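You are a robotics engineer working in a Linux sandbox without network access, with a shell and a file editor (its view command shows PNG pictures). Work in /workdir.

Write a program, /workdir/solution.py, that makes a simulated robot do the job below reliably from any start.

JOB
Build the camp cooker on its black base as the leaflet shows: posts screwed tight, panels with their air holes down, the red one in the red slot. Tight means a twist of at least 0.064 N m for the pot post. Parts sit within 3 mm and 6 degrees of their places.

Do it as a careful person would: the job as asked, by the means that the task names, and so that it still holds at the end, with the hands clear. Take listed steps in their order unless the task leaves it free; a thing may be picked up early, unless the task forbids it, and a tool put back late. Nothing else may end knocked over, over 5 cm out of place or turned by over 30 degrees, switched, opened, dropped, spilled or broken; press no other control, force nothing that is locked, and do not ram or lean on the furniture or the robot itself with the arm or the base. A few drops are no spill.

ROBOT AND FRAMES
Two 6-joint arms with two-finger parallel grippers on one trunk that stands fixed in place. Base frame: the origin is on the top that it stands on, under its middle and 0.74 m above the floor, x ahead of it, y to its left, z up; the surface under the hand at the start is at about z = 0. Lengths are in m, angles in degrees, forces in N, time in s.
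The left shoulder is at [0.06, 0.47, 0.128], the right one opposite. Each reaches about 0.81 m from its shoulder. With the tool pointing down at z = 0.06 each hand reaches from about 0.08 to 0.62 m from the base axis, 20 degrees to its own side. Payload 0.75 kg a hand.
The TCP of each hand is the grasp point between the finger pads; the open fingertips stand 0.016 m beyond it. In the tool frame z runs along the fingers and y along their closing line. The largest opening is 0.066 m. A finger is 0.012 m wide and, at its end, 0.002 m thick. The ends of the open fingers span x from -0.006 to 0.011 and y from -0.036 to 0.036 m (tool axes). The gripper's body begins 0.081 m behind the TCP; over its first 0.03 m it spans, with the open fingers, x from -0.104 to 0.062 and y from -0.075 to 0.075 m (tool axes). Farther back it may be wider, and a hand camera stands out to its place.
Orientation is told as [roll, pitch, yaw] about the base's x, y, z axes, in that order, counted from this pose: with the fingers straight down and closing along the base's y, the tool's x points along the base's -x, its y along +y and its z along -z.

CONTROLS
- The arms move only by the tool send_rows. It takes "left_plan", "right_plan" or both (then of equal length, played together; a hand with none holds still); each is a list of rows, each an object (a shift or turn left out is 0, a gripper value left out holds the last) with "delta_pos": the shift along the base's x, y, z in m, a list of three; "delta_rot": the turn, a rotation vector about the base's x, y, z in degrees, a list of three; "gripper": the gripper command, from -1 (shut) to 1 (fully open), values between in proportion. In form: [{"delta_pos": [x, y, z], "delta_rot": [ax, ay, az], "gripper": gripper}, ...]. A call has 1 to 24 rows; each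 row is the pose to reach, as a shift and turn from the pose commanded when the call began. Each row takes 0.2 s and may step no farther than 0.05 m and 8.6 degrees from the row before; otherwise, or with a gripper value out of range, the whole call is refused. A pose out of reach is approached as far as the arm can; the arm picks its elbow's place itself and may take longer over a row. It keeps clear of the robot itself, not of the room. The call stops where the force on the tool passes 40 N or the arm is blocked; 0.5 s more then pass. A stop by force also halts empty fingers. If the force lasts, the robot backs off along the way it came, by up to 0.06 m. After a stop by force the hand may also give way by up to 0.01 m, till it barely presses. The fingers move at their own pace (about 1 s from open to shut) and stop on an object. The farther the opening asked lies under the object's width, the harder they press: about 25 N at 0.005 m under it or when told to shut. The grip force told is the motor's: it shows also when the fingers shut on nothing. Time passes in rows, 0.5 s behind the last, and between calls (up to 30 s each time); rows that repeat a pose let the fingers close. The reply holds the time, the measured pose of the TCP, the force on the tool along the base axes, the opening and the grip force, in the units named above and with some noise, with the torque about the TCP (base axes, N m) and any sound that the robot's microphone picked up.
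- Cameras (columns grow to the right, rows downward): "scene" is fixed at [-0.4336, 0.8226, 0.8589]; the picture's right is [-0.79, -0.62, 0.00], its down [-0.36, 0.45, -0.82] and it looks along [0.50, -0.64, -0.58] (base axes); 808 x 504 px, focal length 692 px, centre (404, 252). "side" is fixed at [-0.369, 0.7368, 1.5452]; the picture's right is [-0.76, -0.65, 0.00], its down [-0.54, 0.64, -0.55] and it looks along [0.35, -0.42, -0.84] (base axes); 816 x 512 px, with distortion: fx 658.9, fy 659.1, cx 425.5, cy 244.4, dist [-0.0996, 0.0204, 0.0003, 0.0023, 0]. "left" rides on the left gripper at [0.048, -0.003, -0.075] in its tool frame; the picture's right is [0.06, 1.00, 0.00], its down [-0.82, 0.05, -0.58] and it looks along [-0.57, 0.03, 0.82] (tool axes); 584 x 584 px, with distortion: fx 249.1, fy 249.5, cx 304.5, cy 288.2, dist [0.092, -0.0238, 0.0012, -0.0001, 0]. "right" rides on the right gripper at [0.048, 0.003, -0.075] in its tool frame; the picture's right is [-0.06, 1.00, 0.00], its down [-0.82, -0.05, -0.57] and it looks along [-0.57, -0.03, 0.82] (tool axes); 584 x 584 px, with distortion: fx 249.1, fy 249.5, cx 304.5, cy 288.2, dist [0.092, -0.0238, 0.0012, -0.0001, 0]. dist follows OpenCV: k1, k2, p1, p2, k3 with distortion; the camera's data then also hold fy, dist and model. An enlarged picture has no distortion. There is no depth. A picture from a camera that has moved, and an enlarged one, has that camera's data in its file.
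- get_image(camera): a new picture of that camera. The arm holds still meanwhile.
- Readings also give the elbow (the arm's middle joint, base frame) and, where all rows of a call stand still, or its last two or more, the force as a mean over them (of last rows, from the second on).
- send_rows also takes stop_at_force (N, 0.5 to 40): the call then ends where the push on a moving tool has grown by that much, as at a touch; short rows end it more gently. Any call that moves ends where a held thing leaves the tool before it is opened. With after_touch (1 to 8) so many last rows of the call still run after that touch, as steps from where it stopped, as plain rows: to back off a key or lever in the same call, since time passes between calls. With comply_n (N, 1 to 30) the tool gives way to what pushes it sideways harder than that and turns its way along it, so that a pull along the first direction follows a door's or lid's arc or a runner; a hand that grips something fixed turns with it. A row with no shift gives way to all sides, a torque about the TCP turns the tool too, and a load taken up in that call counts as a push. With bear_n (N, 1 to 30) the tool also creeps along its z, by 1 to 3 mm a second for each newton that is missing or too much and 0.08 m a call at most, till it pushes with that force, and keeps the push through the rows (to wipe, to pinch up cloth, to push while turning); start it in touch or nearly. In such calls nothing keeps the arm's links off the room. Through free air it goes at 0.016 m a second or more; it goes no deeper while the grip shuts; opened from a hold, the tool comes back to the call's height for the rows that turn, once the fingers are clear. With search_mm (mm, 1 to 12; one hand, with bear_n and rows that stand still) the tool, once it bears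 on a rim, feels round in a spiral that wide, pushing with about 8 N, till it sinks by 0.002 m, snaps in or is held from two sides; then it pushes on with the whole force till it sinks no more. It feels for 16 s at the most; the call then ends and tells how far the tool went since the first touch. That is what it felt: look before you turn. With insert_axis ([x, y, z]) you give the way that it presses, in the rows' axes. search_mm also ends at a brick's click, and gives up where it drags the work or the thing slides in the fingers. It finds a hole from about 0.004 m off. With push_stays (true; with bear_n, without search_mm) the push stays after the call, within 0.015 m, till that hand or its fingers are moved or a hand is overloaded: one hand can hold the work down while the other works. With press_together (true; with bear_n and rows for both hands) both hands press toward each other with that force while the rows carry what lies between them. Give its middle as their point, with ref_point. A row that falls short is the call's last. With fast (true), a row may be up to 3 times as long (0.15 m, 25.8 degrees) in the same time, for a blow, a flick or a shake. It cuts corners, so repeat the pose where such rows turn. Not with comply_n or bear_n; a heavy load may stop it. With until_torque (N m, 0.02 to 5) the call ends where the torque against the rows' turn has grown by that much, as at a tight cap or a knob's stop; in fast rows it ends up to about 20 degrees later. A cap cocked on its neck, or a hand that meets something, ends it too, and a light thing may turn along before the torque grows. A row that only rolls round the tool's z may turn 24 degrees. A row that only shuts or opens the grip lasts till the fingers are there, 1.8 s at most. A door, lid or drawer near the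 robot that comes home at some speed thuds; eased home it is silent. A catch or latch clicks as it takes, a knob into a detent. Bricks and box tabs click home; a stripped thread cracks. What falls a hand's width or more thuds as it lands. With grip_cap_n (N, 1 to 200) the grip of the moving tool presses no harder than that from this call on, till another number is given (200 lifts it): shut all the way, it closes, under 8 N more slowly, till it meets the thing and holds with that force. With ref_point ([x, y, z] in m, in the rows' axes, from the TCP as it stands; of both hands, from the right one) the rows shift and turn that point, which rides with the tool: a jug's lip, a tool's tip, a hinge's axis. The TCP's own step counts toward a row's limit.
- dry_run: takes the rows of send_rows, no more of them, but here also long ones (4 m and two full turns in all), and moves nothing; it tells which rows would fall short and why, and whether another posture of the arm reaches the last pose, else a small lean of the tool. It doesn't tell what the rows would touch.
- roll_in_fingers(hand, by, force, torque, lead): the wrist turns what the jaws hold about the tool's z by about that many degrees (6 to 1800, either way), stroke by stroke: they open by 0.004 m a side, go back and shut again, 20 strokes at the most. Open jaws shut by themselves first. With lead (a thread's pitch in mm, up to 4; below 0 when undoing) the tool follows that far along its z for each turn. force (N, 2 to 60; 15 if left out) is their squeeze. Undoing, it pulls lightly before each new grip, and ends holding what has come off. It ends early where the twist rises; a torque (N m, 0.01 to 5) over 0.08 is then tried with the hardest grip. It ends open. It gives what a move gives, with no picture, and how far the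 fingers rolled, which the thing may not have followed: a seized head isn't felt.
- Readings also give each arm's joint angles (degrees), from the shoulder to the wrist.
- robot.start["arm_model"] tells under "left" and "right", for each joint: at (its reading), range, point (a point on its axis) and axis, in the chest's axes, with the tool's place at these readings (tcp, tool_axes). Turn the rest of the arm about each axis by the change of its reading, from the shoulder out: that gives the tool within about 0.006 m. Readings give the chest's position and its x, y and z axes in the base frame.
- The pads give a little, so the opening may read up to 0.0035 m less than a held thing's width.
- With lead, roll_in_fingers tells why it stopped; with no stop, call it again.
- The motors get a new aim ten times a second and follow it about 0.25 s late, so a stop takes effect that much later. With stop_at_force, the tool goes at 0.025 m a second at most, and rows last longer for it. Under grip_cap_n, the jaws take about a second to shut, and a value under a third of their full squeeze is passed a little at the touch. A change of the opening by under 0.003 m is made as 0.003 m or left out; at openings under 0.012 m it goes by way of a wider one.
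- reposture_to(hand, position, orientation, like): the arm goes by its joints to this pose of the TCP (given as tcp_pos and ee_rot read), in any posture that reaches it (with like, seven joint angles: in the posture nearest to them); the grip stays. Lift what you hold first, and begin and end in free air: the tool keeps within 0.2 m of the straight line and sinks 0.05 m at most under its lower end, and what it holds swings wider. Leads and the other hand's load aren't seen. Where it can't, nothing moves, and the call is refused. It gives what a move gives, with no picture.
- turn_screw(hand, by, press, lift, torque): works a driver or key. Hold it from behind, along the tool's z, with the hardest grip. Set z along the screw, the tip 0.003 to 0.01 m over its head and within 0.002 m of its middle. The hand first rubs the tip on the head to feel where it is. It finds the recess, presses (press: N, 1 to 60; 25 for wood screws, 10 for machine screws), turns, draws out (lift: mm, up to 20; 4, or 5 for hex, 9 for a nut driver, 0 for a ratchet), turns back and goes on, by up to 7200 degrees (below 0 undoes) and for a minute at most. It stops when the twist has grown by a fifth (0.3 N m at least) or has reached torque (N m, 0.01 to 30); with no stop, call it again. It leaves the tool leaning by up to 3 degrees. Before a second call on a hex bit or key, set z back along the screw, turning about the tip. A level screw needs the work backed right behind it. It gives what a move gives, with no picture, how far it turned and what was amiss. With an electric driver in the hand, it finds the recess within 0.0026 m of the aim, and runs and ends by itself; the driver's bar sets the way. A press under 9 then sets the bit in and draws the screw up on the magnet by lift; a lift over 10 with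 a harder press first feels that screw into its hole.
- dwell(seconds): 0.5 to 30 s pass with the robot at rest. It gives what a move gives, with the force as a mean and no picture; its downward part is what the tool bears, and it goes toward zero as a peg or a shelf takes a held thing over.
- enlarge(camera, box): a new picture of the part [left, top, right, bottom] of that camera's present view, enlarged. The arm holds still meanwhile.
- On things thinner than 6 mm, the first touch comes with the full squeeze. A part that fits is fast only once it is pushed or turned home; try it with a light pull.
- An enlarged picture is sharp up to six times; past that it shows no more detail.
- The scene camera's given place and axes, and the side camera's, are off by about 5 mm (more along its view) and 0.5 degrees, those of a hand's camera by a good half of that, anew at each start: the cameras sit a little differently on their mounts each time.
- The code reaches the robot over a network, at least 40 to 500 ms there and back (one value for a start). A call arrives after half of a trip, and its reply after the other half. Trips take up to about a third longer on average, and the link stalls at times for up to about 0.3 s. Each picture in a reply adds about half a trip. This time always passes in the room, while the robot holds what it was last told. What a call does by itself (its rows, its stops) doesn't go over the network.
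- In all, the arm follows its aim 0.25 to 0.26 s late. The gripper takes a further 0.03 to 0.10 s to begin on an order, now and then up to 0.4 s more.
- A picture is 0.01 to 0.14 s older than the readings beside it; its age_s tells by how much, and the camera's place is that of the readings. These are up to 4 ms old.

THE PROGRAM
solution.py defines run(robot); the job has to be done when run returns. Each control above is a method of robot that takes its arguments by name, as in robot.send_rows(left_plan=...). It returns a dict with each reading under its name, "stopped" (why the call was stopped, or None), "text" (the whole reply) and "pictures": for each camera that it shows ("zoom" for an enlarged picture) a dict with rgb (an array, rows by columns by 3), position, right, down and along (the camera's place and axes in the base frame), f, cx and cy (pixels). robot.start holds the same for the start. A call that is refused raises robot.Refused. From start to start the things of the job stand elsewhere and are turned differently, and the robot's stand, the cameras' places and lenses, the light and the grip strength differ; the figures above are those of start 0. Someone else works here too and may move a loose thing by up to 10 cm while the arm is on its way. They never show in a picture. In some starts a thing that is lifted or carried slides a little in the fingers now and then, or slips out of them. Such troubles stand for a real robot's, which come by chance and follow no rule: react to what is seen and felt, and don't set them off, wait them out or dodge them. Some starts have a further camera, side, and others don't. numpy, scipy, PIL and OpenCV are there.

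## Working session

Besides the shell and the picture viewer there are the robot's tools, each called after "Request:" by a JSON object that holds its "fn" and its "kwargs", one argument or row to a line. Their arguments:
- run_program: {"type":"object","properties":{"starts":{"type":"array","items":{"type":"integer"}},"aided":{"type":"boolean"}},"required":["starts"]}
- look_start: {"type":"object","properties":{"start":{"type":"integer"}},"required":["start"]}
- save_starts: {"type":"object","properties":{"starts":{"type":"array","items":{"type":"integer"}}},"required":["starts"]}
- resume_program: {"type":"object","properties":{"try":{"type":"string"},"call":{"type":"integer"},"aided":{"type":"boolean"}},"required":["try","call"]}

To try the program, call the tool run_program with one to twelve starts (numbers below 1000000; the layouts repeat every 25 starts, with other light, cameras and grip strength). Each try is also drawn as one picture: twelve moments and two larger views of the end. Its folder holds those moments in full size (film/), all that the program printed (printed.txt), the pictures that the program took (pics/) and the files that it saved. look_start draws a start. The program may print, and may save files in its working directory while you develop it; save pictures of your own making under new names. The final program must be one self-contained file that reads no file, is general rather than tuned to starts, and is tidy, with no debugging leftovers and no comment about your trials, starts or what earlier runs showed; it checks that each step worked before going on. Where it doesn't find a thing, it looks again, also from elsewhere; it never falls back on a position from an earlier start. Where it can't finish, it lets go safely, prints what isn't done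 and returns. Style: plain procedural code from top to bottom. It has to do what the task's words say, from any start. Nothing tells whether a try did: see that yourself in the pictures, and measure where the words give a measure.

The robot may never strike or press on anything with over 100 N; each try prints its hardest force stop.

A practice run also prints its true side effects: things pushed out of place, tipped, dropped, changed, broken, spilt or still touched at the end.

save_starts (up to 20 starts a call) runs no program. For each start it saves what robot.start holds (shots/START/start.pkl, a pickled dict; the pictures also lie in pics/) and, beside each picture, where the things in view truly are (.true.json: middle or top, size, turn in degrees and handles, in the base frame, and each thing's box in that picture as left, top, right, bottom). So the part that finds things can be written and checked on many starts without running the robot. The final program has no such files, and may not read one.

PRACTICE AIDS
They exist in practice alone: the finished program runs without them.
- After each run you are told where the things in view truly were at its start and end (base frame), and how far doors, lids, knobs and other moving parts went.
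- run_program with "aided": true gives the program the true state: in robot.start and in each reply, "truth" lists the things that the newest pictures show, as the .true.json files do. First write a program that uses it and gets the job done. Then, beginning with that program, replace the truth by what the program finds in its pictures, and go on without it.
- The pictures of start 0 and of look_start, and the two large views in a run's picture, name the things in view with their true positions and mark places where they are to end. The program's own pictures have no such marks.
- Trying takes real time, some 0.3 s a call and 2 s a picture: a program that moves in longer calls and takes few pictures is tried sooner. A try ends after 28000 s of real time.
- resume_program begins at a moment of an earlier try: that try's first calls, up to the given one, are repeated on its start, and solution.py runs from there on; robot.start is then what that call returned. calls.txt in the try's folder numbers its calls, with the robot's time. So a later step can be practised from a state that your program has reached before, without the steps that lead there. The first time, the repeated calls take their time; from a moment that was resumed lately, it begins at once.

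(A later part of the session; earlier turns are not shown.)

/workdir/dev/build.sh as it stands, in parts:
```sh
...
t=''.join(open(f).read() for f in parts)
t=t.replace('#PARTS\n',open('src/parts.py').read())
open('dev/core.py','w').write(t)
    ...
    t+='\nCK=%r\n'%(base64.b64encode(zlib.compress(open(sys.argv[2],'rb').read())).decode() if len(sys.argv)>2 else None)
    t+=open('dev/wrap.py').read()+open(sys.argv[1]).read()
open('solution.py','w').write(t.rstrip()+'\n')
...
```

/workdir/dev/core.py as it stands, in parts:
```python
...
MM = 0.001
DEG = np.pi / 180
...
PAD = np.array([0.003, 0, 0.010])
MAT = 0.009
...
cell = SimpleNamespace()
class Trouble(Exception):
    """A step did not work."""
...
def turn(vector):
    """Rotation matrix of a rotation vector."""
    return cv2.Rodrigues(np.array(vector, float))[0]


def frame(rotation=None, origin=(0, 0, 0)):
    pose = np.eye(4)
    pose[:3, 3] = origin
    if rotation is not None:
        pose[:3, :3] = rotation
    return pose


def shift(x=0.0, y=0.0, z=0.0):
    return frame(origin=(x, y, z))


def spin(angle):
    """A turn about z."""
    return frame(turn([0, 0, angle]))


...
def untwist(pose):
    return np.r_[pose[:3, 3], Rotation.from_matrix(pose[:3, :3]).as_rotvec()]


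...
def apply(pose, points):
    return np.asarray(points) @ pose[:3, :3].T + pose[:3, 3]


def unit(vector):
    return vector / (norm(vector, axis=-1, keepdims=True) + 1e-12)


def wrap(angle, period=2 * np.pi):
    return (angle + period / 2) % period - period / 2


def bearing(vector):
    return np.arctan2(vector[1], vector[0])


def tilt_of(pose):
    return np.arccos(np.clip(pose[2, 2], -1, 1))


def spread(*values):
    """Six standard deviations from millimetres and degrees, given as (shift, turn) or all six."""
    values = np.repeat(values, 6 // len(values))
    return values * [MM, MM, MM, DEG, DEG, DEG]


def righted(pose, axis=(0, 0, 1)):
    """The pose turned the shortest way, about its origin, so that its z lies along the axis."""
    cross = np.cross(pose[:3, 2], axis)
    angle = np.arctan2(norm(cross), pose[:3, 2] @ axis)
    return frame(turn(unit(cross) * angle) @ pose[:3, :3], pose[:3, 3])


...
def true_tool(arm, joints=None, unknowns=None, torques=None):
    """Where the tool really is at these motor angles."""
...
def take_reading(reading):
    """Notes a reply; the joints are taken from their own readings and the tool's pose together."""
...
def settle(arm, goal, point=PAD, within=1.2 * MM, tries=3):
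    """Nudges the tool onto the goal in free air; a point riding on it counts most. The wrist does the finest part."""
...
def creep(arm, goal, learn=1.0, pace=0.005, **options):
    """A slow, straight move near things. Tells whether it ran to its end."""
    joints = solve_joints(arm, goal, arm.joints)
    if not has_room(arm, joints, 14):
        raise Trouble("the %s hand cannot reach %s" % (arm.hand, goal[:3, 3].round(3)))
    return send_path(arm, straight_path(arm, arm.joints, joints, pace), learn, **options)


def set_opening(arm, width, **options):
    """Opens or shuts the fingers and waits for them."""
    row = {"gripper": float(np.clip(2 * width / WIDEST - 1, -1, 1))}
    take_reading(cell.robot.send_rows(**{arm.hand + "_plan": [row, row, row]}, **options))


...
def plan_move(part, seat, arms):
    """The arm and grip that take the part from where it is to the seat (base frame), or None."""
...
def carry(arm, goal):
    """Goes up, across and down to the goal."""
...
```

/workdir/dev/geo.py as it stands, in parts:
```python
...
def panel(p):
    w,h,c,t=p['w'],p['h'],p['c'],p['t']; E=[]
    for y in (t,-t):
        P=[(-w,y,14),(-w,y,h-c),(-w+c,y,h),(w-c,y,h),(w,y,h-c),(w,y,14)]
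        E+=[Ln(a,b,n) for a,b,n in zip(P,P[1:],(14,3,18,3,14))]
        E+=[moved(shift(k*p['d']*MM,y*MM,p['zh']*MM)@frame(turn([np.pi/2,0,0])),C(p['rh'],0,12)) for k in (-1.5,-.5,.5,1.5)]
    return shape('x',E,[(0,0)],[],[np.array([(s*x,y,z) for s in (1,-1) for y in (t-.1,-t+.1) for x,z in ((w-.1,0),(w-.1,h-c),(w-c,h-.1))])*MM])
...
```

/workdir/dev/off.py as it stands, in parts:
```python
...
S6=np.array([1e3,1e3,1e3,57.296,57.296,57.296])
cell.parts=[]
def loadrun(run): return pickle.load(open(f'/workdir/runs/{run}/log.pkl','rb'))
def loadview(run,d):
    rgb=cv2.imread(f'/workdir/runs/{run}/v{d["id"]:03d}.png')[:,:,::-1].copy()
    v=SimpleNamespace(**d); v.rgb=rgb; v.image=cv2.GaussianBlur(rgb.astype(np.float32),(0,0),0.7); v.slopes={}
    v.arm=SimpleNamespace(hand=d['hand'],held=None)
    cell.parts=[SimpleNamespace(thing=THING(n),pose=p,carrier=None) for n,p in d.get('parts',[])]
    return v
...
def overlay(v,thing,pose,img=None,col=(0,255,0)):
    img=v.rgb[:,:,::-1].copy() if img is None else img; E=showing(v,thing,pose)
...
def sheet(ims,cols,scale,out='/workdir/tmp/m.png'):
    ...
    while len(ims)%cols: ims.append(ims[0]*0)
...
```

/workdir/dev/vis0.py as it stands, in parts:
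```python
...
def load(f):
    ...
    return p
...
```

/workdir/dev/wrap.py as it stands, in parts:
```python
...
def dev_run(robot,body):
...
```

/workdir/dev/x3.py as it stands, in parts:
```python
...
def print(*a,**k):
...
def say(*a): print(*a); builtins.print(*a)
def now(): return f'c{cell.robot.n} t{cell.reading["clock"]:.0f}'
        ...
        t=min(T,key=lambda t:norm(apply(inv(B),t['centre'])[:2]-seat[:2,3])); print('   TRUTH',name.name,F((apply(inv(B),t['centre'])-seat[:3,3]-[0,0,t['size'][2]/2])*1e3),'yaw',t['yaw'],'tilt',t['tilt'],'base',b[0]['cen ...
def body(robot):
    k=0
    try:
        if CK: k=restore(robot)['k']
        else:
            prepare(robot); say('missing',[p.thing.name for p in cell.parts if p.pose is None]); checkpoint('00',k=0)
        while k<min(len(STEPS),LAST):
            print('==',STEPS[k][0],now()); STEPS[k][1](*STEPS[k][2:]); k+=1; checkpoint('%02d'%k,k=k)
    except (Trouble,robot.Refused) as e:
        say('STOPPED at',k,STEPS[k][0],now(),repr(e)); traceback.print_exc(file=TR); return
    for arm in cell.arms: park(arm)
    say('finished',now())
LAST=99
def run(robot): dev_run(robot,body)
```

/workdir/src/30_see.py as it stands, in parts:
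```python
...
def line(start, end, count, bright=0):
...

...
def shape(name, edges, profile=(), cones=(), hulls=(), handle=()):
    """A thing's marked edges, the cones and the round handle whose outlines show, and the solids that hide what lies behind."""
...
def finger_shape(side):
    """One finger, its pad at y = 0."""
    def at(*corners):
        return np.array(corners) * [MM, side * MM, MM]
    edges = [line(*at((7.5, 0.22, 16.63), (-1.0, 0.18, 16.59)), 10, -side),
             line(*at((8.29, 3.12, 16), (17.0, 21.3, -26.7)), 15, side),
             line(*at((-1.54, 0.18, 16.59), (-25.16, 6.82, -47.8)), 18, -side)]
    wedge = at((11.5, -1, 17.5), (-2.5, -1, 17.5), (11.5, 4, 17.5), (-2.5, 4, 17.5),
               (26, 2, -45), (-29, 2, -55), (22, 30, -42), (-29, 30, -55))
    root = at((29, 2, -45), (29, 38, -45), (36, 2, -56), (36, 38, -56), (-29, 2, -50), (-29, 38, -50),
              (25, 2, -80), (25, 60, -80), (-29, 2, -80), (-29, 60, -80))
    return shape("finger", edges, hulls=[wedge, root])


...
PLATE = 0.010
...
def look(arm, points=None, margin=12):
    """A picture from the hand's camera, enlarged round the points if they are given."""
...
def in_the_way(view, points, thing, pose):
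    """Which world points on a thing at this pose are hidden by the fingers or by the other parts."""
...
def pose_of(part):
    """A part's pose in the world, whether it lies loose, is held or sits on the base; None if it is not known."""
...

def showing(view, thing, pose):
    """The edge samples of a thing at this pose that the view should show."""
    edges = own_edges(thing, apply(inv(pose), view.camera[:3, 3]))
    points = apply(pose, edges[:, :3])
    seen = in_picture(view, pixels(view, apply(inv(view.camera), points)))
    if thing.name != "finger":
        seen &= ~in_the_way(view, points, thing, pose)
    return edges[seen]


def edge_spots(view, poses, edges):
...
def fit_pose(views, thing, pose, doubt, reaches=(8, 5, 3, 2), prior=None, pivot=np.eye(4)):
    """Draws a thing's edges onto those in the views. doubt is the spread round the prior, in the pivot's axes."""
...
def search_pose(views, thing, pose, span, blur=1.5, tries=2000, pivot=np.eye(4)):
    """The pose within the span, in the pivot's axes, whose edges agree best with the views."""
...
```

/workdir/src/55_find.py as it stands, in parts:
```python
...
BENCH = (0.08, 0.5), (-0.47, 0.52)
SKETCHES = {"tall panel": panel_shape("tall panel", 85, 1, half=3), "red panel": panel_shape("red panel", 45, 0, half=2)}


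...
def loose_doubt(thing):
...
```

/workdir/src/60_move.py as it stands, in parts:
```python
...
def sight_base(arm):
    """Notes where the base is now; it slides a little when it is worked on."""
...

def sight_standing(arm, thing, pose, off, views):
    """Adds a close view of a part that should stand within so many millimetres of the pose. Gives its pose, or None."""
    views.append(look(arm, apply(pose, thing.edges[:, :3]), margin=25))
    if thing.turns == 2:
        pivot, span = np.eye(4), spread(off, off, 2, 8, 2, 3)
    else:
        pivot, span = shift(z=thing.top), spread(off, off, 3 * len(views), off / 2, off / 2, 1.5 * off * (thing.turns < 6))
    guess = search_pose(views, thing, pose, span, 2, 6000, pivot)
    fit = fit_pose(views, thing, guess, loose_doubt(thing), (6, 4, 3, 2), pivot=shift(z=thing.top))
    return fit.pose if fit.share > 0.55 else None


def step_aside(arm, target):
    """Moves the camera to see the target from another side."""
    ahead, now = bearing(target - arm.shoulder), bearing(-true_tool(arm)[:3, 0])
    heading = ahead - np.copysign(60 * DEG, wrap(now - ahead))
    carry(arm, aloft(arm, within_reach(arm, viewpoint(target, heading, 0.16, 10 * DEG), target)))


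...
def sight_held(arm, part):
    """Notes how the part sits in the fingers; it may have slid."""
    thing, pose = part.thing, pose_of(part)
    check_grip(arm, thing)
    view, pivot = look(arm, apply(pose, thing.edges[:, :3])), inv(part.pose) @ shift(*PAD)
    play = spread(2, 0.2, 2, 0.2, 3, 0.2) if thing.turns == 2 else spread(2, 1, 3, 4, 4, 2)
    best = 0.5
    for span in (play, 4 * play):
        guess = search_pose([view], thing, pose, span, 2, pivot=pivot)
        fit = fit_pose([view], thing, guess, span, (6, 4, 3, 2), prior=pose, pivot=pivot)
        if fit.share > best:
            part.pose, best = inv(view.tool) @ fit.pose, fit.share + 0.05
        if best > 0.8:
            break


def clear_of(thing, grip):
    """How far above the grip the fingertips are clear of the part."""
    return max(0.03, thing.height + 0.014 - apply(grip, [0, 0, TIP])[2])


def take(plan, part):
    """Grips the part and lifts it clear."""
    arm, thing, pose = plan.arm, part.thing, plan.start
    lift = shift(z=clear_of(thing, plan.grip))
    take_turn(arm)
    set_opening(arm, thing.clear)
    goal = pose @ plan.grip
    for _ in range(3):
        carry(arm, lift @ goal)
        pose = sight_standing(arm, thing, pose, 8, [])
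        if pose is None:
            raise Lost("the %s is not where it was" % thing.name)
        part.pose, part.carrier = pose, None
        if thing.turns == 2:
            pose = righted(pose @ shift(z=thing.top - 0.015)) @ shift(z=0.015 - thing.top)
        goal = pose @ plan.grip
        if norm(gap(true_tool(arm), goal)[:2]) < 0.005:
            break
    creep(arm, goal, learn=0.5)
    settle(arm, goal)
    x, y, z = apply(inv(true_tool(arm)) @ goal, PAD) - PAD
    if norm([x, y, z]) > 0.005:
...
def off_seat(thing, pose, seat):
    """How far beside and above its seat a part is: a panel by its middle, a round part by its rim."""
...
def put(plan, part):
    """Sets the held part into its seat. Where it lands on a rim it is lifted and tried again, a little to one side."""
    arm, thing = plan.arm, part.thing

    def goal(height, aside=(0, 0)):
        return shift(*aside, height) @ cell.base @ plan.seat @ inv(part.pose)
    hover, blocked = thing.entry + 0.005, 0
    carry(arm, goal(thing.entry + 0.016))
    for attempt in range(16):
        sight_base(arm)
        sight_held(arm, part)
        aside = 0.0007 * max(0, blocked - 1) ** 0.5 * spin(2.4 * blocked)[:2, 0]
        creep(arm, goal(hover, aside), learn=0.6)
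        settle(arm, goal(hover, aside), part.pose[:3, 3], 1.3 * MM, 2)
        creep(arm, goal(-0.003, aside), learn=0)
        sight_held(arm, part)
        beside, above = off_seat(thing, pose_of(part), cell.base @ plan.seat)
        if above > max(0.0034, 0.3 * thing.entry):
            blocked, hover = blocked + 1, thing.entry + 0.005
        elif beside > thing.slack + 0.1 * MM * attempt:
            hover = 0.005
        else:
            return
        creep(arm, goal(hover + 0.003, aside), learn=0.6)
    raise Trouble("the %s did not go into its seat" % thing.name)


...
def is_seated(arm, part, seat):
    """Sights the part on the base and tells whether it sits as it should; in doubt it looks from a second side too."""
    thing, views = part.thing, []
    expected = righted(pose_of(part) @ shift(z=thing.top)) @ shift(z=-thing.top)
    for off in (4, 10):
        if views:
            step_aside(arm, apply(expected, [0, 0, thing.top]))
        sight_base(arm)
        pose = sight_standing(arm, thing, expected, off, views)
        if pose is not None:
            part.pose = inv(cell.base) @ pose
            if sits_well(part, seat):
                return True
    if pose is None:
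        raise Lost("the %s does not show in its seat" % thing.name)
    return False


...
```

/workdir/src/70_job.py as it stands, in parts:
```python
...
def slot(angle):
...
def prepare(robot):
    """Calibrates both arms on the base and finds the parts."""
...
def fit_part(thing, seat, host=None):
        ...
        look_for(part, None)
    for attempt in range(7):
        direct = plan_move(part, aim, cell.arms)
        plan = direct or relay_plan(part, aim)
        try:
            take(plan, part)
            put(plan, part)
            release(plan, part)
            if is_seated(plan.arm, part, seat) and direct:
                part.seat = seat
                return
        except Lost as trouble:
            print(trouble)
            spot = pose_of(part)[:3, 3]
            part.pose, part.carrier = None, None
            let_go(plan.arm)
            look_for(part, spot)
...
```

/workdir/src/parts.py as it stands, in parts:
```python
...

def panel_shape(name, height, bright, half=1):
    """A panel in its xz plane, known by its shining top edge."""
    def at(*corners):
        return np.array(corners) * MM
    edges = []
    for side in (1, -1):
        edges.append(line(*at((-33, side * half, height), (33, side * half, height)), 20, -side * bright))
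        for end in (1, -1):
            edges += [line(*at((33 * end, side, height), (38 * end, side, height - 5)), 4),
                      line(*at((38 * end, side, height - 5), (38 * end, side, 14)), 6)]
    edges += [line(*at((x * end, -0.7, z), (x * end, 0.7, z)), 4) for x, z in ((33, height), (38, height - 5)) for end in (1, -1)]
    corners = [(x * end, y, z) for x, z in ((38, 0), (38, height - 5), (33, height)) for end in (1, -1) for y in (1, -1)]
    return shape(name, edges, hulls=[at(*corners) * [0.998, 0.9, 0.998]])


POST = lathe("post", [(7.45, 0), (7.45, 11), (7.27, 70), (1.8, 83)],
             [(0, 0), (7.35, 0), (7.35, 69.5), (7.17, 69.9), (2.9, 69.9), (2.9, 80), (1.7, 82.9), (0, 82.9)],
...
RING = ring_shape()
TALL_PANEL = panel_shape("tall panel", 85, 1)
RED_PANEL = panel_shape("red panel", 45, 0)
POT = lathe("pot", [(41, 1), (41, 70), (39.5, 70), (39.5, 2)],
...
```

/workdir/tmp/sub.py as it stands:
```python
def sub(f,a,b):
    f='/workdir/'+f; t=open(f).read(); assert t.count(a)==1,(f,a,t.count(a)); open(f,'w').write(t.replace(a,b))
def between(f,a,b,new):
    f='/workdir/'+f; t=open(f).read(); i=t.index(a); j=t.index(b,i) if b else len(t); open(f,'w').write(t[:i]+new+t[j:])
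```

View /workdir/tmp/m.png

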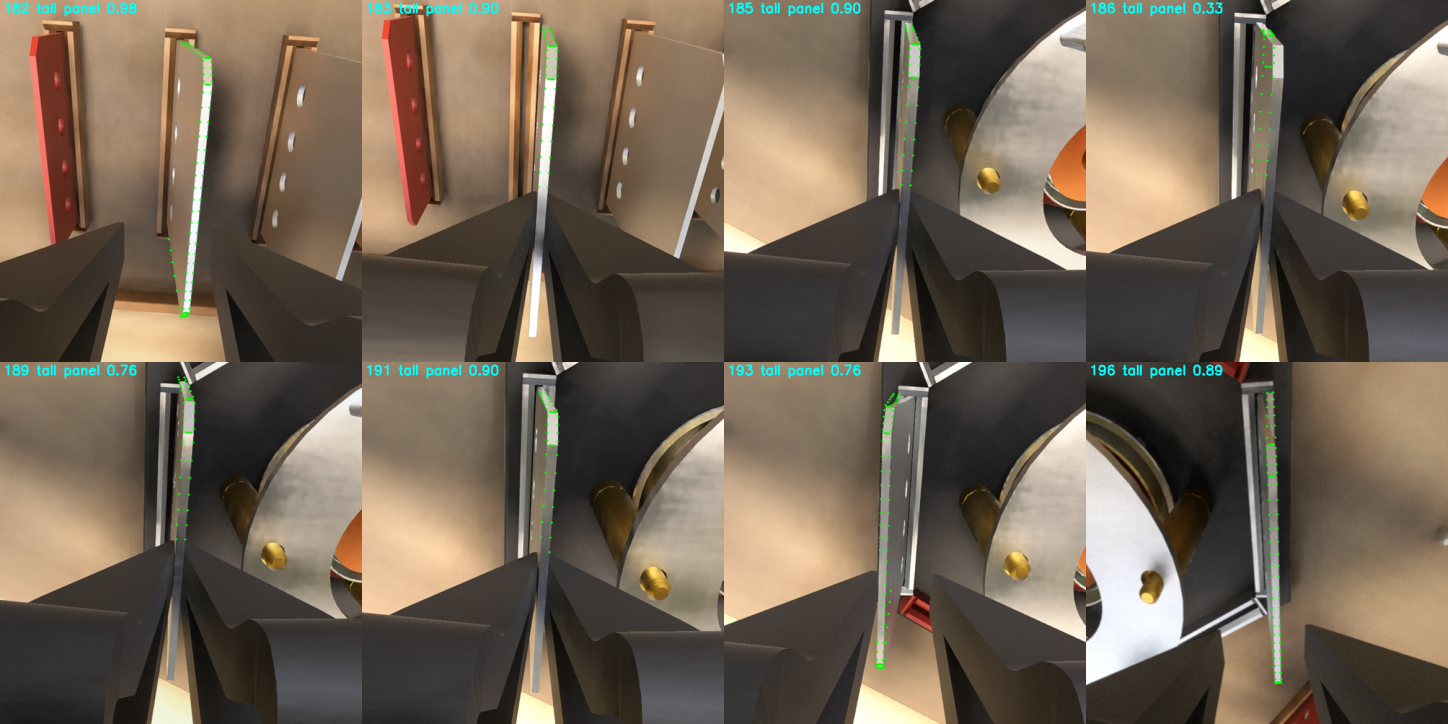

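```bash
cd /workdir && python3 - <<'Q'
import sys; sys.path.insert(0,'/workdir/tmp')
from sub import *
between('src/parts.py','def panel_shape','POST = lathe','''def panel_shape(name, height):
    """A panel in its xz plane. Seen edge-on it is placed by the short edges across its corners, so these weigh much."""
    outline = np.array([(-38, 0, 0), (-38, 0, height - 5), (-33, 0, height), (33, 0, height), (38, 0, height - 5), (38, 0, 0)]) * MM
    half = np.array([0, MM, 0])
    edges = [line(a + side * half, b + side * half, count)
             for a, b, count in zip(outline, outline[1:], (8, 2, 14, 2, 8)) for side in (1, -1)]
    edges += [line(corner - 0.6 * half, corner + 0.6 * half, 8) for corner in outline]
    core = (outline - [0, 0, height * MM / 2]) * 0.997 + [0, 0, height * MM / 2]
    return shape(name, edges, hulls=[np.r_[core - 0.9 * half, core + 0.9 * half]])


''')
sub('src/parts.py','panel_shape("tall panel", 85, 1)','panel_shape("tall panel", 85)')
sub('src/parts.py','panel_shape("red panel", 45, 0)','panel_shape("red panel", 45)')
sub('src/30_see.py','''    wedge = at((11.5, -1, 17.5), (-2.5, -1, 17.5), (11.5, 4, 17.5), (-2.5, 4, 17.5),
               (26, 2, -45), (-29, 2, -55), (22, 30, -42), (-29, 30, -55))
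    root = at((29, 2, -45), (29, 38, -45), (36, 2, -56), (36, 38, -56), (-29, 2, -50), (-29, 38, -50),
              (25, 2, -80), (25, 60, -80), (-29, 2, -80), (-29, 60, -80))''','''    wedge = at((10.5, 0.6, 17.2), (-2.2, 0.6, 17.2), (10.5, 4, 17.2), (-2.2, 4, 17.2),
               (26, 5.5, -45), (-29, 6, -55), (22, 30, -42), (-29, 30, -55))
    root = at((29, 5.5, -45), (29, 38, -45), (36, 6, -56), (36, 38, -56), (-29, 6, -50), (-29, 38, -50),
              (25, 6, -80), (25, 60, -80), (-29, 6, -80), (-29, 60, -80))''')
sub('src/30_see.py','''        seen &= ~in_the_way(view, points, thing, pose)
''','''        seen &= ~in_the_way(view, points, thing, pose)
    if thing.name.endswith("panel") and tilt_of(pose) < 30 * DEG:
        seen &= points[:, 2] > floor_under(pose[:3, 3]) + 0.013
''')
sub('src/30_see.py','''def showing(view''','''def floor_under(point):
    return MAT + PLATE * (norm((point - cell.base[:3, 3])[:2]) < 0.095)


def showing(view''')
sub('src/55_find.py','''SKETCHES = {"tall panel": panel_shape("tall panel", 85, 1, half=3), "red panel": panel_shape("red panel", 45, 0, half=2)}
''','''

def panel_sketch(panel, bright, half):
    """A panel from afar: its top edge shines as a broad stripe."""
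    edges = [line((-0.033, side * half, panel.top), (0.033, side * half, panel.top), 20, -side * bright) for side in (1, -1)]
    edges += [line((x, 0, 0.014), (x, 0, panel.top - 0.005), 10) for x in (-0.038, 0.038)]
    return shape(panel.name, edges)


SKETCHES = {"tall panel": panel_sketch(TALL_PANEL, 1, 0.003), "red panel": panel_sketch(RED_PANEL, 0, 0.002)}
''')
sub('dev/off.py','''    v.arm=SimpleNamespace(hand=d['hand'],held=None)
''','''    v.arm=SimpleNamespace(hand=d['hand'],held=None); cell.base=RUNS[run]['views'][d['id']]['base'] if RUNS[run]['views'][d['id']]['base'] is not None else shift(.335,0,MAT)
''')
sub('dev/off.py',"def loadrun(run): return pickle.load(open(f'/workdir/runs/{run}/log.pkl','rb'))","RUNS={}\ndef loadrun(run):\n    if run not in RUNS: RUNS[run]=pickle.load(open(f'/workdir/runs/{run}/log.pkl','rb'))\n    return RUNS[run]")
Q
dev/build.sh dev/x3.py
cat > tmp/p4.py <<'Q'
import sys; sys.path.insert(0,'/workdir/dev')
from off import *
# replay in-hand tracking of a panel
def track(run,first,last,show):
    d=loadrun(run); ims=[]; seen=set(); hold=None
    for f in d['fits']:
        if not first<=f['n']<=last or f['thing']!='tall panel' or f['views'][0]['id'] in seen: continue
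        v=loadview(run,f['views'][0]); seen.add(v.id); thing=TALL_PANEL
        if hold is None: hold=inv(v.tool)@f['prior']
        pose=v.tool@hold; pivot=inv(hold)@shift(*PAD); out=[]
        play=spread(1,0.3,1,0.3,2,0.5)
        fit=fit_pose([v],thing,pose,play,(5,4,3,2),pivot=pivot); out.append(fit.share)
        if fit.share<0.8:
            span=spread(4,0.5,6,0.5,12,1)
            g=search_pose([v],thing,pose,span,1.5,6000,pivot=pivot)
            f2=fit_pose([v],thing,g,span,(4,3,2),prior=pose,pivot=pivot); out.append(f2.share)
            if f2.share>fit.share+0.1: fit=f2
        dd=untwist(inv(pose@pivot)@fit.pose@pivot)*S6
        print(f['n'],v.id,np.array(out),fit.count,'d',dd,'foot',fit.pose[:3,3]*1e3,'tilt %.1f'%(tilt_of(fit.pose)/DEG))
        if fit.share>.5: hold=inv(v.tool)@fit.pose
        if len(ims)<show: ims.append(overlay(v,thing,fit.pose)[:,170:400])
    return ims
ims=track('028_start102',174,178,2); print(); ims+=track('028_start102',184,209,6); print(); ims+=track('028_start101',183,191,0); print();ims+=track('028_start101',197,212,4)
sheet(ims,6,1)
Q
python3 tmp/p4.py
```

```text
174 121 [0.42 0.98] 88 d [-0.91 -0.12 -2.89  0.17 -0.69  0.06] foot [395.73 162.31  39.47] tilt 0.6
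176 123 [0.98] 88 d [-0.04  0.08  0.17 -0.07  0.02  0.02] foot [297.41  16.47  51.61] tilt 0.5
177 124 [0.94] 74 d [ 0.02 -0.03 -0.06  0.74  0.46 -0.36] foot [295.14  18.34  19.22] tilt 0.5

184 130 [0.91] 78 d [-0.48 -0.62  0.52  0.2  -0.09  0.04] foot [289.73  22.74  46.09] tilt 0.7
187 132 [0.99] 69 d [ 0.14 -0.02 -0.22 -0.02  0.32  0.06] foot [ 363.1  -121.95   54.02] tilt 7.4
189 133 [0.51 0.97] 68 d [-0.36  0.03 -0.56  0.29  8.5  -0.1 ] foot [ 371.14 -116.73   25.09] tilt 9.6
191 135 [0.9] 66 d [-0.19 -0.01 -0.55 -0.14 -0.42  0.1 ] foot [ 369.6  -117.26   33.19] tilt 4.9
192 136 [0.61 0.94] 66 d [-0.04 -0.02  0.27  0.29  6.49  0.15] foot [ 368.34 -118.1    25.14] tilt 9.9
194 138 [0.97] 70 d [-0.01  0.   -0.02 -0.3   0.14 -0.08] foot [ 366.64 -119.78   32.86] tilt 7.7
195 139 [0.69 0.99] 69 d [-0.16  0.   -0.24  0.49  3.95 -0.2 ] foot [ 365.55 -119.66   25.39] tilt 10.4
198 141 [0.97] 73 d [ 0.03 -0.    0.   -0.48  0.16  0.28] foot [ 369.85 -115.94   35.98] tilt 2.9
199 142 [0.54 0.95] 69 d [-0.27  0.03 -0.26  0.59  5.8  -0.18] foot [ 370.38 -116.46   25.  ] tilt 8.8
201 144 [0.99] 73 d [-0.03 -0.04  0.03 -0.58  0.38  0.2 ] foot [ 365.87 -117.98   36.35] tilt 7.6
202 145 [0.53 0.9 ] 66 d [-0.3   0.02 -0.2   0.68  5.59 -0.33] foot [ 364.64 -120.01   25.18] tilt 10.5
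205 147 [0.96] 72 d [ 0.07  0.01 -0.01 -0.71  0.51  0.35] foot [ 368.09 -111.4    37.  ] tilt 1.8
207 148 [0.46 0.77] 58 d [-0.45  0.35 -0.07  0.19  2.13  0.91] foot [ 377.53 -108.91   28.83] tilt 0.8

183 127 [0.85] 82 d [-0.17 -0.01 -0.17  0.03 -0.8   0.02] foot [402.96 161.39  38.09] tilt 0.7
185 129 [0.98] 94 d [ 0.04 -0.01 -0.35  0.03 -0.01 -0.01] foot [301.1   16.7   49.92] tilt 0.2
186 130 [0.78 0.66] 69 d [ 0.07  0.44 -0.01  0.17  0.48 -0.09] foot [303.85  14.    30.81] tilt 1.5
189 132 [0.9] 86 d [-0.04 -0.44 -0.06 -0.08 -0.62  0.07] foot [303.74  19.8   35.12] tilt 2.0
190 133 [0.86] 74 d [-0.05  0.18  0.16  0.47  1.22 -0.29] foot [299.37  17.3   18.66] tilt 0.5

197 139 [0.27 0.83] 72 d [-1.45 -0.94 -0.57 -0.25  0.02  0.01] foot [295.29  24.34  45.03] tilt 0.5
200 141 [0.85] 74 d [-0.16  0.    0.65  0.09 -0.43  0.07] foot [ 381.36 -112.5    53.38] tilt 2.5
202 142 [0.75 0.76] 58 d [ 0.17  0.14 -0.04  0.52  0.68 -0.18] foot [ 386.97 -108.59   28.69] tilt 3.1
205 144 [0.9] 79 d [-0.16 -0.04 -0.02 -0.38 -1.2   0.27] foot [ 384.86 -112.55   35.89] tilt 2.7
206 145 [0.92] 73 d [ 0.15  0.02 -0.54  0.14  0.3  -0.13] foot [ 388.05 -108.98   28.82] tilt 4.3
209 147 [0.66 0.51] 52 d [ 0.02 -0.04 -0.02 -0.34 -0.1   0.06] foot [ 390.94 -107.74   39.07] tilt 14.2
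211 148 [0.96] 75 d [-0.09  0.02  0.23  0.18  0.37 -0.04] foot [ 381.19 -113.35   19.26] tilt 0.1
```

View /workdir/tmp/m.png

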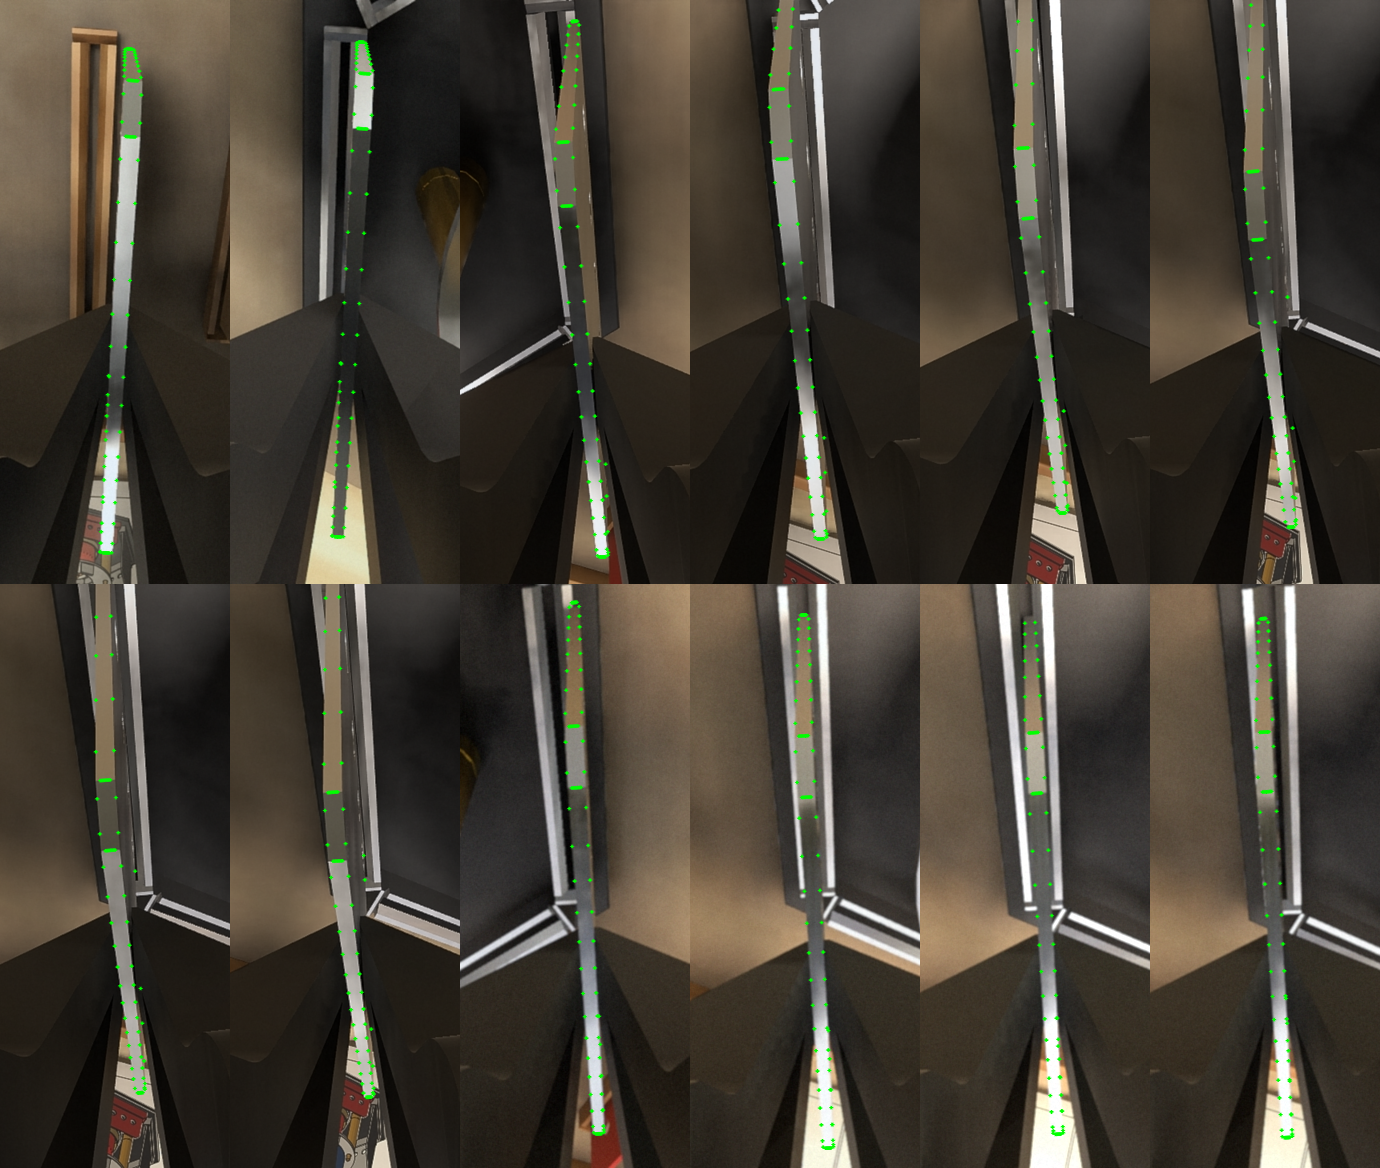

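```bash
cd /workdir && python3 - <<'Q'
import sys; sys.path.insert(0,'/workdir/tmp')
from sub import *
between('src/60_move.py','def sight_standing','def step_aside','''def sight_standing(arm, thing, pose, off, views):
    """Adds a close view of a part that should stand within so many millimetres of the pose. Gives its pose, or None."""
    views.append(look(arm, apply(pose, thing.edges[:, :3]), margin=25))
    pivot, doubt, prior = shift(z=thing.top), loose_doubt(thing), None
    if thing.turns != 2:
        span = spread(off + 4, off + 4, 3 * len(views), 2 + off / 2, 2 + off / 2, (4 + 2 * off) * (thing.turns < 6))
    elif len(views) > 1:
        span = spread(off + 3, off + 8, 7, 8, 10, 2 + off)
    else:
        pivot, span = shift(z=0.005), spread(3 + 1.5 * off, 1.5 * off, 0, 8, 0, 1 + off)
        doubt, prior = span + spread(0.3, 0.15), pose
    guess = search_pose(views, thing, pose, span, 2, 6000, pivot)
    fit = fit_pose(views, thing, guess, doubt, (6, 4, 3, 2), prior, pivot)
    return fit.pose if fit.share > 0.55 else None


''')
between('src/60_move.py','    play = spread(2, 0.2, 2','def clear_of','''    play = spread(1, 0.4, 1, 0.3, 2, 0.5) if thing.turns == 2 else spread(1.5, 1, 1.5, 3, 3, 2)
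    best = fit_pose([view], thing, pose, play, (5, 4, 3, 2), pivot=pivot)
    for span in (play * [3, 2, 3, 1, 2, 1], play * [5, 2, 8, 2, 8, 2]):
        if best.share < 0.8:
            guess = search_pose([view], thing, pose, span, 1.5, 5000, pivot)
            fit = fit_pose([view], thing, guess, span, (4, 3, 2), pose, pivot)
            best = fit if fit.share > best.share + 0.08 else best
    if best.share > 0.5:
        part.pose = inv(view.tool) @ best.pose


''')
sub('src/60_move.py','sight_standing(arm, thing, pose, 8, [])','sight_standing(arm, thing, pose, 4, [])')
sub('src/60_move.py','''    expected = righted(pose_of(part) @ shift(z=thing.top)) @ shift(z=-thing.top)
    for off in (4, 10):
        if views:
            step_aside(arm, apply(expected, [0, 0, thing.top]))
        sight_base(arm)
        pose = sight_standing(arm, thing, expected, off, views)
''','''    expected = seat if thing.turns == 2 else righted(part.pose @ shift(z=thing.top)) @ shift(z=-thing.top)
    for off in (0, 6):
        if views:
            step_aside(arm, apply(cell.base @ expected, [0, 0, thing.top]))
        sight_base(arm)
        pose = sight_standing(arm, thing, cell.base @ expected, off, views)
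''')
sub('src/55_find.py','''        part.pose, part.carrier = pose, None
''','''        if thing.turns == 2:
            top = apply(pose, [0, 0, thing.top])
            pose = shift(top[0], top[1], MAT) @ spin(bearing(pose[:3, 0]))
        part.pose, part.carrier = pose, None
''')
sub('src/60_move.py','''        creep(arm, goal(-0.003, aside), learn=0)
        sight_held(arm, part)
''','''        if thing.entry > 0.01 and hover > thing.entry:
            creep(arm, goal(thing.entry - 0.007, aside), learn=0)
        if off_seat(thing, pose_of(part), cell.base @ plan.seat)[1] < thing.entry - 0.002 or thing.entry < 0.01:
            creep(arm, goal(-0.002, aside), learn=0)
        sight_held(arm, part)
''')
sub('src/70_job.py','if is_seated(plan.arm, part, seat) and direct:','if is_seated(plan.arm, part, seat if direct else plan.seat) and direct:')
Q
cat > dev/e18.py <<'Q'
def lean(arm,seat,tag=''):
    sight_base(arm); pose=sight_standing(arm,TALL_PANEL,cell.base@seat,0,[])
    if pose is None: say(tag,'not seen'); return None
    p=inv(cell.base)@pose; out=unit(np.r_[seat[:2,3],0]); top=apply(p,[0,0,.085])-apply(seat,[0,0,.085])
    T=[t for t in cell.robot.truth if 'tall' in t['name'] and t['foot_top_z'][0]>0.015]
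    B=[t for t in cell.robot.truth if t['name']=='cooker base']; tt=None
    if T and B:
        Bp=shift(*B[0]['centre'][:2],MAT)@spin((B[0]['yaw']+90)*DEG); tt=min(T,key=lambda t:norm(apply(inv(Bp),t['centre'])[:2]-seat[:2,3]))['tilt']
    yaw=wrap(bearing(p[:3,0])-bearing(seat[:3,0]),np.pi)/DEG
    print(f'LEAN {tag} {now()} top out {top@out*1e3:.2f} along {top@seat[:3,0]*1e3:.1f} yaw {yaw:.2f} truth {tt}')
    return p
def held_goal(seat,hold,b,t,p,h):
    out=unit(np.r_[seat[:2,3],0]); pad=apply(seat@inv(hold),PAD)
    R=frame(turn([0,0,t*DEG])@turn(np.cross(out,[0,0,1])*b*DEG))
    return cell.base@shift(*(pad+out*p*MM+[0,0,h*MM]))@R@shift(*-pad)@seat@inv(hold)
def trial(plan,part,name,phases):
    arm=plan.arm; seat=plan.seat; out=unit(np.r_[seat[:2,3],0])
    if part.carrier=='base':
        pose=pose_of(part); goal=righted(pose@shift(z=.07))@shift(z=-.07)@plan.grip
        set_opening(arm,0.022); creep(arm,goal,learn=.5); settle(arm,goal)
        x,y,z=apply(inv(true_tool(arm))@goal,PAD)-PAD
        set_opening(arm,0,grip_cap_n=200); part.pose,part.carrier=shift(x,0,z)@inv(plan.grip),arm.hand
        creep(arm,held_goal(seat,part.pose,0,0,0,5),learn=.5); sight_base(arm); sight_held(arm,part)
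    hist=[]
    for b,t,p,h in phases:
        g=held_goal(seat,part.pose,b,t,p,h); creep(arm,g,learn=0.5 if h>1 else 0)
        if h>1: settle(arm,g,PAD,0.8*MM,4)
        e=apply(inv(cell.base)@true_tool(arm),PAD)-apply(seat@inv(part.pose),PAD); hist.append(f'p {e@out*1e3:.1f} h {e[2]*1e3:.1f} Fz {arm.force[2]:.0f}')
    v=look(arm,apply(pose_of(part),TALL_PANEL.edges[:,:3]))
    set_opening(arm,0.02); here=true_tool(arm)
    e=apply(inv(cell.base)@here,PAD)-apply(seat@inv(part.pose),PAD); hist.append(f'open p {e@out*1e3:.1f}')
    part.pose,part.carrier=seat,'base'
    creep(arm,shift(z=.03)@cell.base@seat@plan.grip,pace=.008)
    p=lean(arm,seat,f'{name:8s} v{v.id} '+' | '.join(hist))
    if p is None: raise Trouble('lost')
    part.pose=p; return p
S={'centre':[(0,0,0,3),(0,0,0,-2)],'twist':[(0,5,0,3),(0,5,0,-2)],'twisthang':[(0,5,0,2)],'bank':[(4,0,1.5,3),(4,0,1.5,-2)],'bankhang':[(4,0,2,2)],'hang':[(0,0,2.5,2)]}
def body(robot):
    prepare(robot); arm=cell.left; done=[]
    for ang,names in ((60,list(S)*2+['bankhang']),(120,list(S)+['twist']),(0,['bank']),(180,['twisthang'])):
        loose=[p for p in cell.parts if p.thing is TALL_PANEL and p.seat is None and p.pose is not None]
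        if not loose: break
        part=min(loose,key=lambda p:p.pose[1,3]); plan=plan_move(part,slot(ang),[arm])
        if plan is None: continue
        take(plan,part); put(plan,part)
        for n in names:
            trial(plan,part,n,S[n])
        part.seat=plan.seat; done.append((ang,plan))
    for k in range(6):
        for ang,plan in done:
            carry(arm,shift(z=.04)@cell.base@plan.seat@plan.grip); lean(arm,plan.seat,f'watch{ang}')
        for _ in range(2): take_reading(robot.dwell(seconds=30))
Q
python3 - <<'Q'
t=open('/workdir/dev/x3.py').read()
a=t.index('def body(robot)'); open('/workdir/dev/trace.py','w').write(t[:a]); open('/workdir/dev/x3.py','w').write(t[a:])
b=open('/workdir/dev/build.sh').read().replace("open('dev/wrap.py').read()+","open('dev/wrap.py').read()+open('dev/trace.py').read()+"); open('/workdir/dev/build.sh','w').write(b)
open('/workdir/dev/e18.py','a').write('def run(robot): dev_run(robot,body)\n')
Q
dev/build.sh dev/e18.py
```

```text
(no output)
```

Request:
{"fn": "run_program", "kwargs": {
  "starts": [101,102,104],
  "aided": true
}}

```text
start 101: the program ran to its end; ended at 187 s after 71 calls; force stops 0; side effects: none; picture: runs/029_start101/film.png
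truly, at the start (base frame, m): priming pan middle [0.143, -0.043, 0.008], turned 12.0 degrees; red can stove middle [0.443, -0.225, 0.032], turned -54.0 degrees; copper filler cover middle [0.34, -0.22, 0.018], turned -90.0 degrees; pot ring middle [0.217, -0.352, 0.02], turned -160.0 degrees; blue brew pot middle [0.41, -0.36, 0.044], turned -90.0 degrees; blue brew lid middle [0.254, 0.338, 0.024], turned -74.0 degrees; low windscreen panel middle [0.4, 0.1, 0.032], turned 0.0 degrees; tall windscreen panel middle [0.4, 0.147, 0.052], turned 0.0 degrees; tall windscreen panel middle [0.4, 0.192, 0.052], turned 0.0 degrees; tall windscreen panel middle [0.4, 0.237, 0.052], turned 0.0 degrees; tall windscreen panel middle [0.4, 0.282, 0.052], turned 0.0 degrees; tall windscreen panel middle [0.4, 0.327, 0.052], turned 0.0 degrees; pot post middle [0.265, 0.095, 0.051], turned -90.0 degrees; pot post middle [0.265, 0.15, 0.051], turned -90.0 degrees; pot post middle [0.265, 0.205, 0.051], turned -90.0 degrees; cooker base middle [0.335, -0.055, 0.02], turned -90.0 degrees
truly, at the end (base frame, m): priming pan middle [0.143, -0.043, 0.008], turned 12.0 degrees; red can stove middle [0.443, -0.225, 0.032], turned -54.0 degrees; copper filler cover middle [0.34, -0.22, 0.018], turned -90.0 degrees; pot ring middle [0.217, -0.352, 0.02], turned -160.0 degrees; blue brew pot middle [0.41, -0.36, 0.044], turned -90.0 degrees; blue brew lid middle [0.254, 0.338, 0.024], turned -74.0 degrees; low windscreen panel middle [0.4, 0.1, 0.032], turned 0.0 degrees; tall windscreen panel middle [0.4, 0.147, 0.052], turned 0.0 degrees; tall windscreen panel middle [0.4, 0.192, 0.052], turned 0.0 degrees; tall windscreen panel middle [0.4, 0.237, 0.052], turned 0.0 degrees;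 tall windscreen panel middle [0.4, 0.282, 0.052], turned 0.0 degrees; tall windscreen panel middle [0.4, 0.327, 0.052], turned 0.0 degrees; pot post middle [0.265, 0.095, 0.051], turned -90.0 degrees; pot post middle [0.265, 0.15, 0.051], turned -90.0 degrees; pot post middle [0.265, 0.205, 0.051], turned -90.0 degrees; cooker base middle [0.335, -0.055, 0.02], turned -90.0 degrees
Traceback (most recent call last):
  File "solution.py", line 1504, in dev_run
    try: body(Proxy(robot))
         ~~~~^^^^^^^^^^^^^^
  File "solution.py", line 1608, in body
    take(plan,part); put(plan,part)
    ~~~~^^^^^^^^^^^
  File "solution.py", line 1538, in g
    r=f(*a,**k)
  File "solution.py", line 1179, in take
    pose = sight_standing(arm, thing, pose, 4, [])
  File "solution.py", line 1133, in sight_standing
    fit = fit_pose(views, thing, guess, doubt, (6, 4, 3, 2), prior, pivot)
TypeError: fit_pose() takes from 4 to 6 positional arguments but 7 were given

start 102: the program ran to its end; ended at 155 s after 68 calls; force stops 0; side effects: none; picture: runs/029_start102/film.png
truly, at the start (base frame, m): priming pan middle [0.164, -0.205, 0.013], turned 167.0 degrees; red can stove middle [0.416, -0.244, 0.032], turned -176.0 degrees; copper filler cover middle [0.346, -0.207, 0.018], turned -73.0 degrees; pot ring middle [0.241, -0.333, 0.02], turned -178.0 degrees; blue brew pot middle [0.41, -0.359, 0.044], turned -90.0 degrees; blue brew lid middle [0.175, 0.337, 0.022], turned 166.0 degrees; low windscreen panel middle [0.4, 0.1, 0.032], turned 0.0 degrees; tall windscreen panel middle [0.4, 0.148, 0.052], turned 0.0 degrees; tall windscreen panel middle [0.4, 0.193, 0.052], turned 0.0 degrees; tall windscreen panel middle [0.4, 0.238, 0.052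], turned 0.0 degrees; tall windscreen panel middle [0.4, 0.283, 0.052], turned 0.0 degrees; tall windscreen panel middle [0.4, 0.328, 0.052], turned 0.0 degrees; pot post middle [0.265, 0.095, 0.051], turned -90.0 degrees; pot post middle [0.265, 0.15, 0.051], turned -90.0 degrees; pot post middle [0.265, 0.205, 0.051], turned -90.0 degrees; cooker base middle [0.335, -0.055, 0.02], turned -90.0 degrees
truly, at the end (base frame, m): priming pan middle [0.164, -0.205, 0.013], turned 167.0 degrees; red can stove middle [0.416, -0.244, 0.032], turned -176.0 degrees; copper filler cover middle [0.346, -0.207, 0.018], turned -73.0 degrees; pot ring middle [0.241, -0.333, 0.02], turned -178.0 degrees; blue brew pot middle [0.41, -0.359, 0.044], turned -90.0 degrees; blue brew lid middle [0.175, 0.337, 0.022], turned 166.0 degrees; low windscreen panel middle [0.4, 0.1, 0.032], turned 0.0 degrees; tall windscreen panel middle [0.4, 0.148, 0.052], turned 0.0 degrees; tall windscreen panel middle [0.4, 0.193, 0.052], turned 0.0 degrees; tall windscreen panel middle [0.4, 0.238, 0.052], turned 0.0 degrees; tall windscreen panel middle [0.4, 0.283, 0.052], turned 0.0 degrees; tall windscreen panel middle [0.4, 0.328, 0.052], turned 0.0 degrees; pot post middle [0.265, 0.095, 0.051], turned -90.0 degrees; pot post middle [0.265, 0.15, 0.051], turned -90.0 degrees; pot post middle [0.265, 0.205, 0.051], turned -90.0 degrees; cooker base middle [0.335, -0.055, 0.02], turned -90.0 degrees
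Traceback (most recent call last):
  File "solution.py", line 1504, in dev_run
    try: body(Proxy(robot))
         ~~~~^^^^^^^^^^^^^^
  File "solution.py", line 1608, in body
    take(plan,part); put(plan,part)
    ~~~~^^^^^^^^^^^
  File "solution.py", line 1538, in g
    r=f(*a,**k)
  File "solution.py", line 1179, in take
    pose = sight_standing(arm, thing, pose, 4, [])
  File "solution.py", line 1133, in sight_standing
    fit = fit_pose(views, thing, guess, doubt, (6, 4, 3, 2), prior, pivot)
TypeError: fit_pose() takes from 4 to 6 positional arguments but 7 were given

start 104: the program ran to its end; ended at 154 s after 69 calls; force stops 0; side effects: none; picture: runs/029_start104/film.png
truly, at the start (base frame, m): priming pan middle [0.192, -0.039, 0.017], turned -103.0 degrees; red can stove middle [0.43, -0.17, 0.032], turned -90.0 degrees; copper filler cover middle [0.351, -0.196, 0.018], turned 154.0 degrees; pot ring middle [0.215, -0.344, 0.02], turned 143.0 degrees; blue brew pot middle [0.41, -0.31, 0.044], turned -90.0 degrees; blue brew lid middle [0.227, 0.338, 0.024], turned -76.0 degrees; low windscreen panel middle [0.4, 0.15, 0.032], turned 0.0 degrees; tall windscreen panel middle [0.4, 0.197, 0.052], turned 0.0 degrees; tall windscreen panel middle [0.4, 0.242, 0.052], turned 0.0 degrees; tall windscreen panel middle [0.4, 0.287, 0.052], turned 0.0 degrees; tall windscreen panel middle [0.4, 0.332, 0.052], turned 0.0 degrees; tall windscreen panel middle [0.4, 0.377, 0.052], turned 0.0 degrees; pot post middle [0.265, 0.145, 0.051], turned -90.0 degrees; pot post middle [0.265, 0.2, 0.051], turned -90.0 degrees; pot post middle [0.265, 0.255, 0.051], turned -90.0 degrees; cooker base middle [0.335, -0.005, 0.02], turned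 -90.0 degrees
truly, at the end (base frame, m): priming pan middle [0.192, -0.039, 0.017], turned -103.0 degrees; red can stove middle [0.43, -0.17, 0.032], turned -90.0 degrees; copper filler cover middle [0.351, -0.196, 0.018], turned 154.0 degrees; pot ring middle [0.215, -0.344, 0.02], turned 143.0 degrees; blue brew pot middle [0.41, -0.31, 0.044], turned -90.0 degrees; blue brew lid middle [0.227, 0.338, 0.024], turned -76.0 degrees; low windscreen panel middle [0.4, 0.15, 0.032], turned 0.0 degrees; tall windscreen panel middle [0.4, 0.197, 0.052], turned 0.0 degrees; tall windscreen panel middle [0.4, 0.242, 0.052], turned 0.0 degrees; tall windscreen panel middle [0.4, 0.287, 0.052], turned 0.0 degrees; tall windscreen panel middle [0.4, 0.332, 0.052], turned 0.0 degrees; tall windscreen panel middle [0.4, 0.377, 0.052], turned 0.0 degrees; pot post middle [0.265, 0.145, 0.051], turned -90.0 degrees; pot post middle [0.265, 0.2, 0.051], turned -90.0 degrees; pot post middle [0.265, 0.255, 0.051], turned -90.0 degrees; cooker base middle [0.335, -0.005, 0.02], turned -90.0 degrees
Traceback (most recent call last):
  File "solution.py", line 1504, in dev_run
    try: body(Proxy(robot))
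         ~~~~^^^^^^^^^^^^^^
  File "solution.py", line 1608, in body
    take(plan,part); put(plan,part)
    ~~~~^^^^^^^^^^^
  File "solution.py", line 1538, in g
    r=f(*a,**k)
  File "solution.py", line 1179, in take
    pose = sight_standing(arm, thing, pose, 4, [])
  File "solution.py", line 1133, in sight_standing
    fit = fit_pose(views, thing, guess, doubt, (6, 4, 3, 2), prior, pivot)
TypeError: fit_pose() takes from 4 to 6 positional arguments but 7 were given
```

```bash
cd /workdir; for d in $(ls -d runs/029*); do echo $d; grep -E '^LEAN|take |off_seat' $d/trace.txt | cut -c1-170; done
```

```text
runs/029_start101
 take tall panel c68 t149 left cost 1.2 at [400.8 158.6 9.0] grip [0.0 0.0 77.0] lean 10
runs/029_start102
 take tall panel c65 t119 left cost 1.0 at [395.2 159.1 9.0] grip [0.0 0.0 77.0] lean 10
runs/029_start104
 take tall panel c66 t118 left cost 0.5 at [386.4 211.1 9.0] grip [0.0 0.0 77.0] lean 0
```

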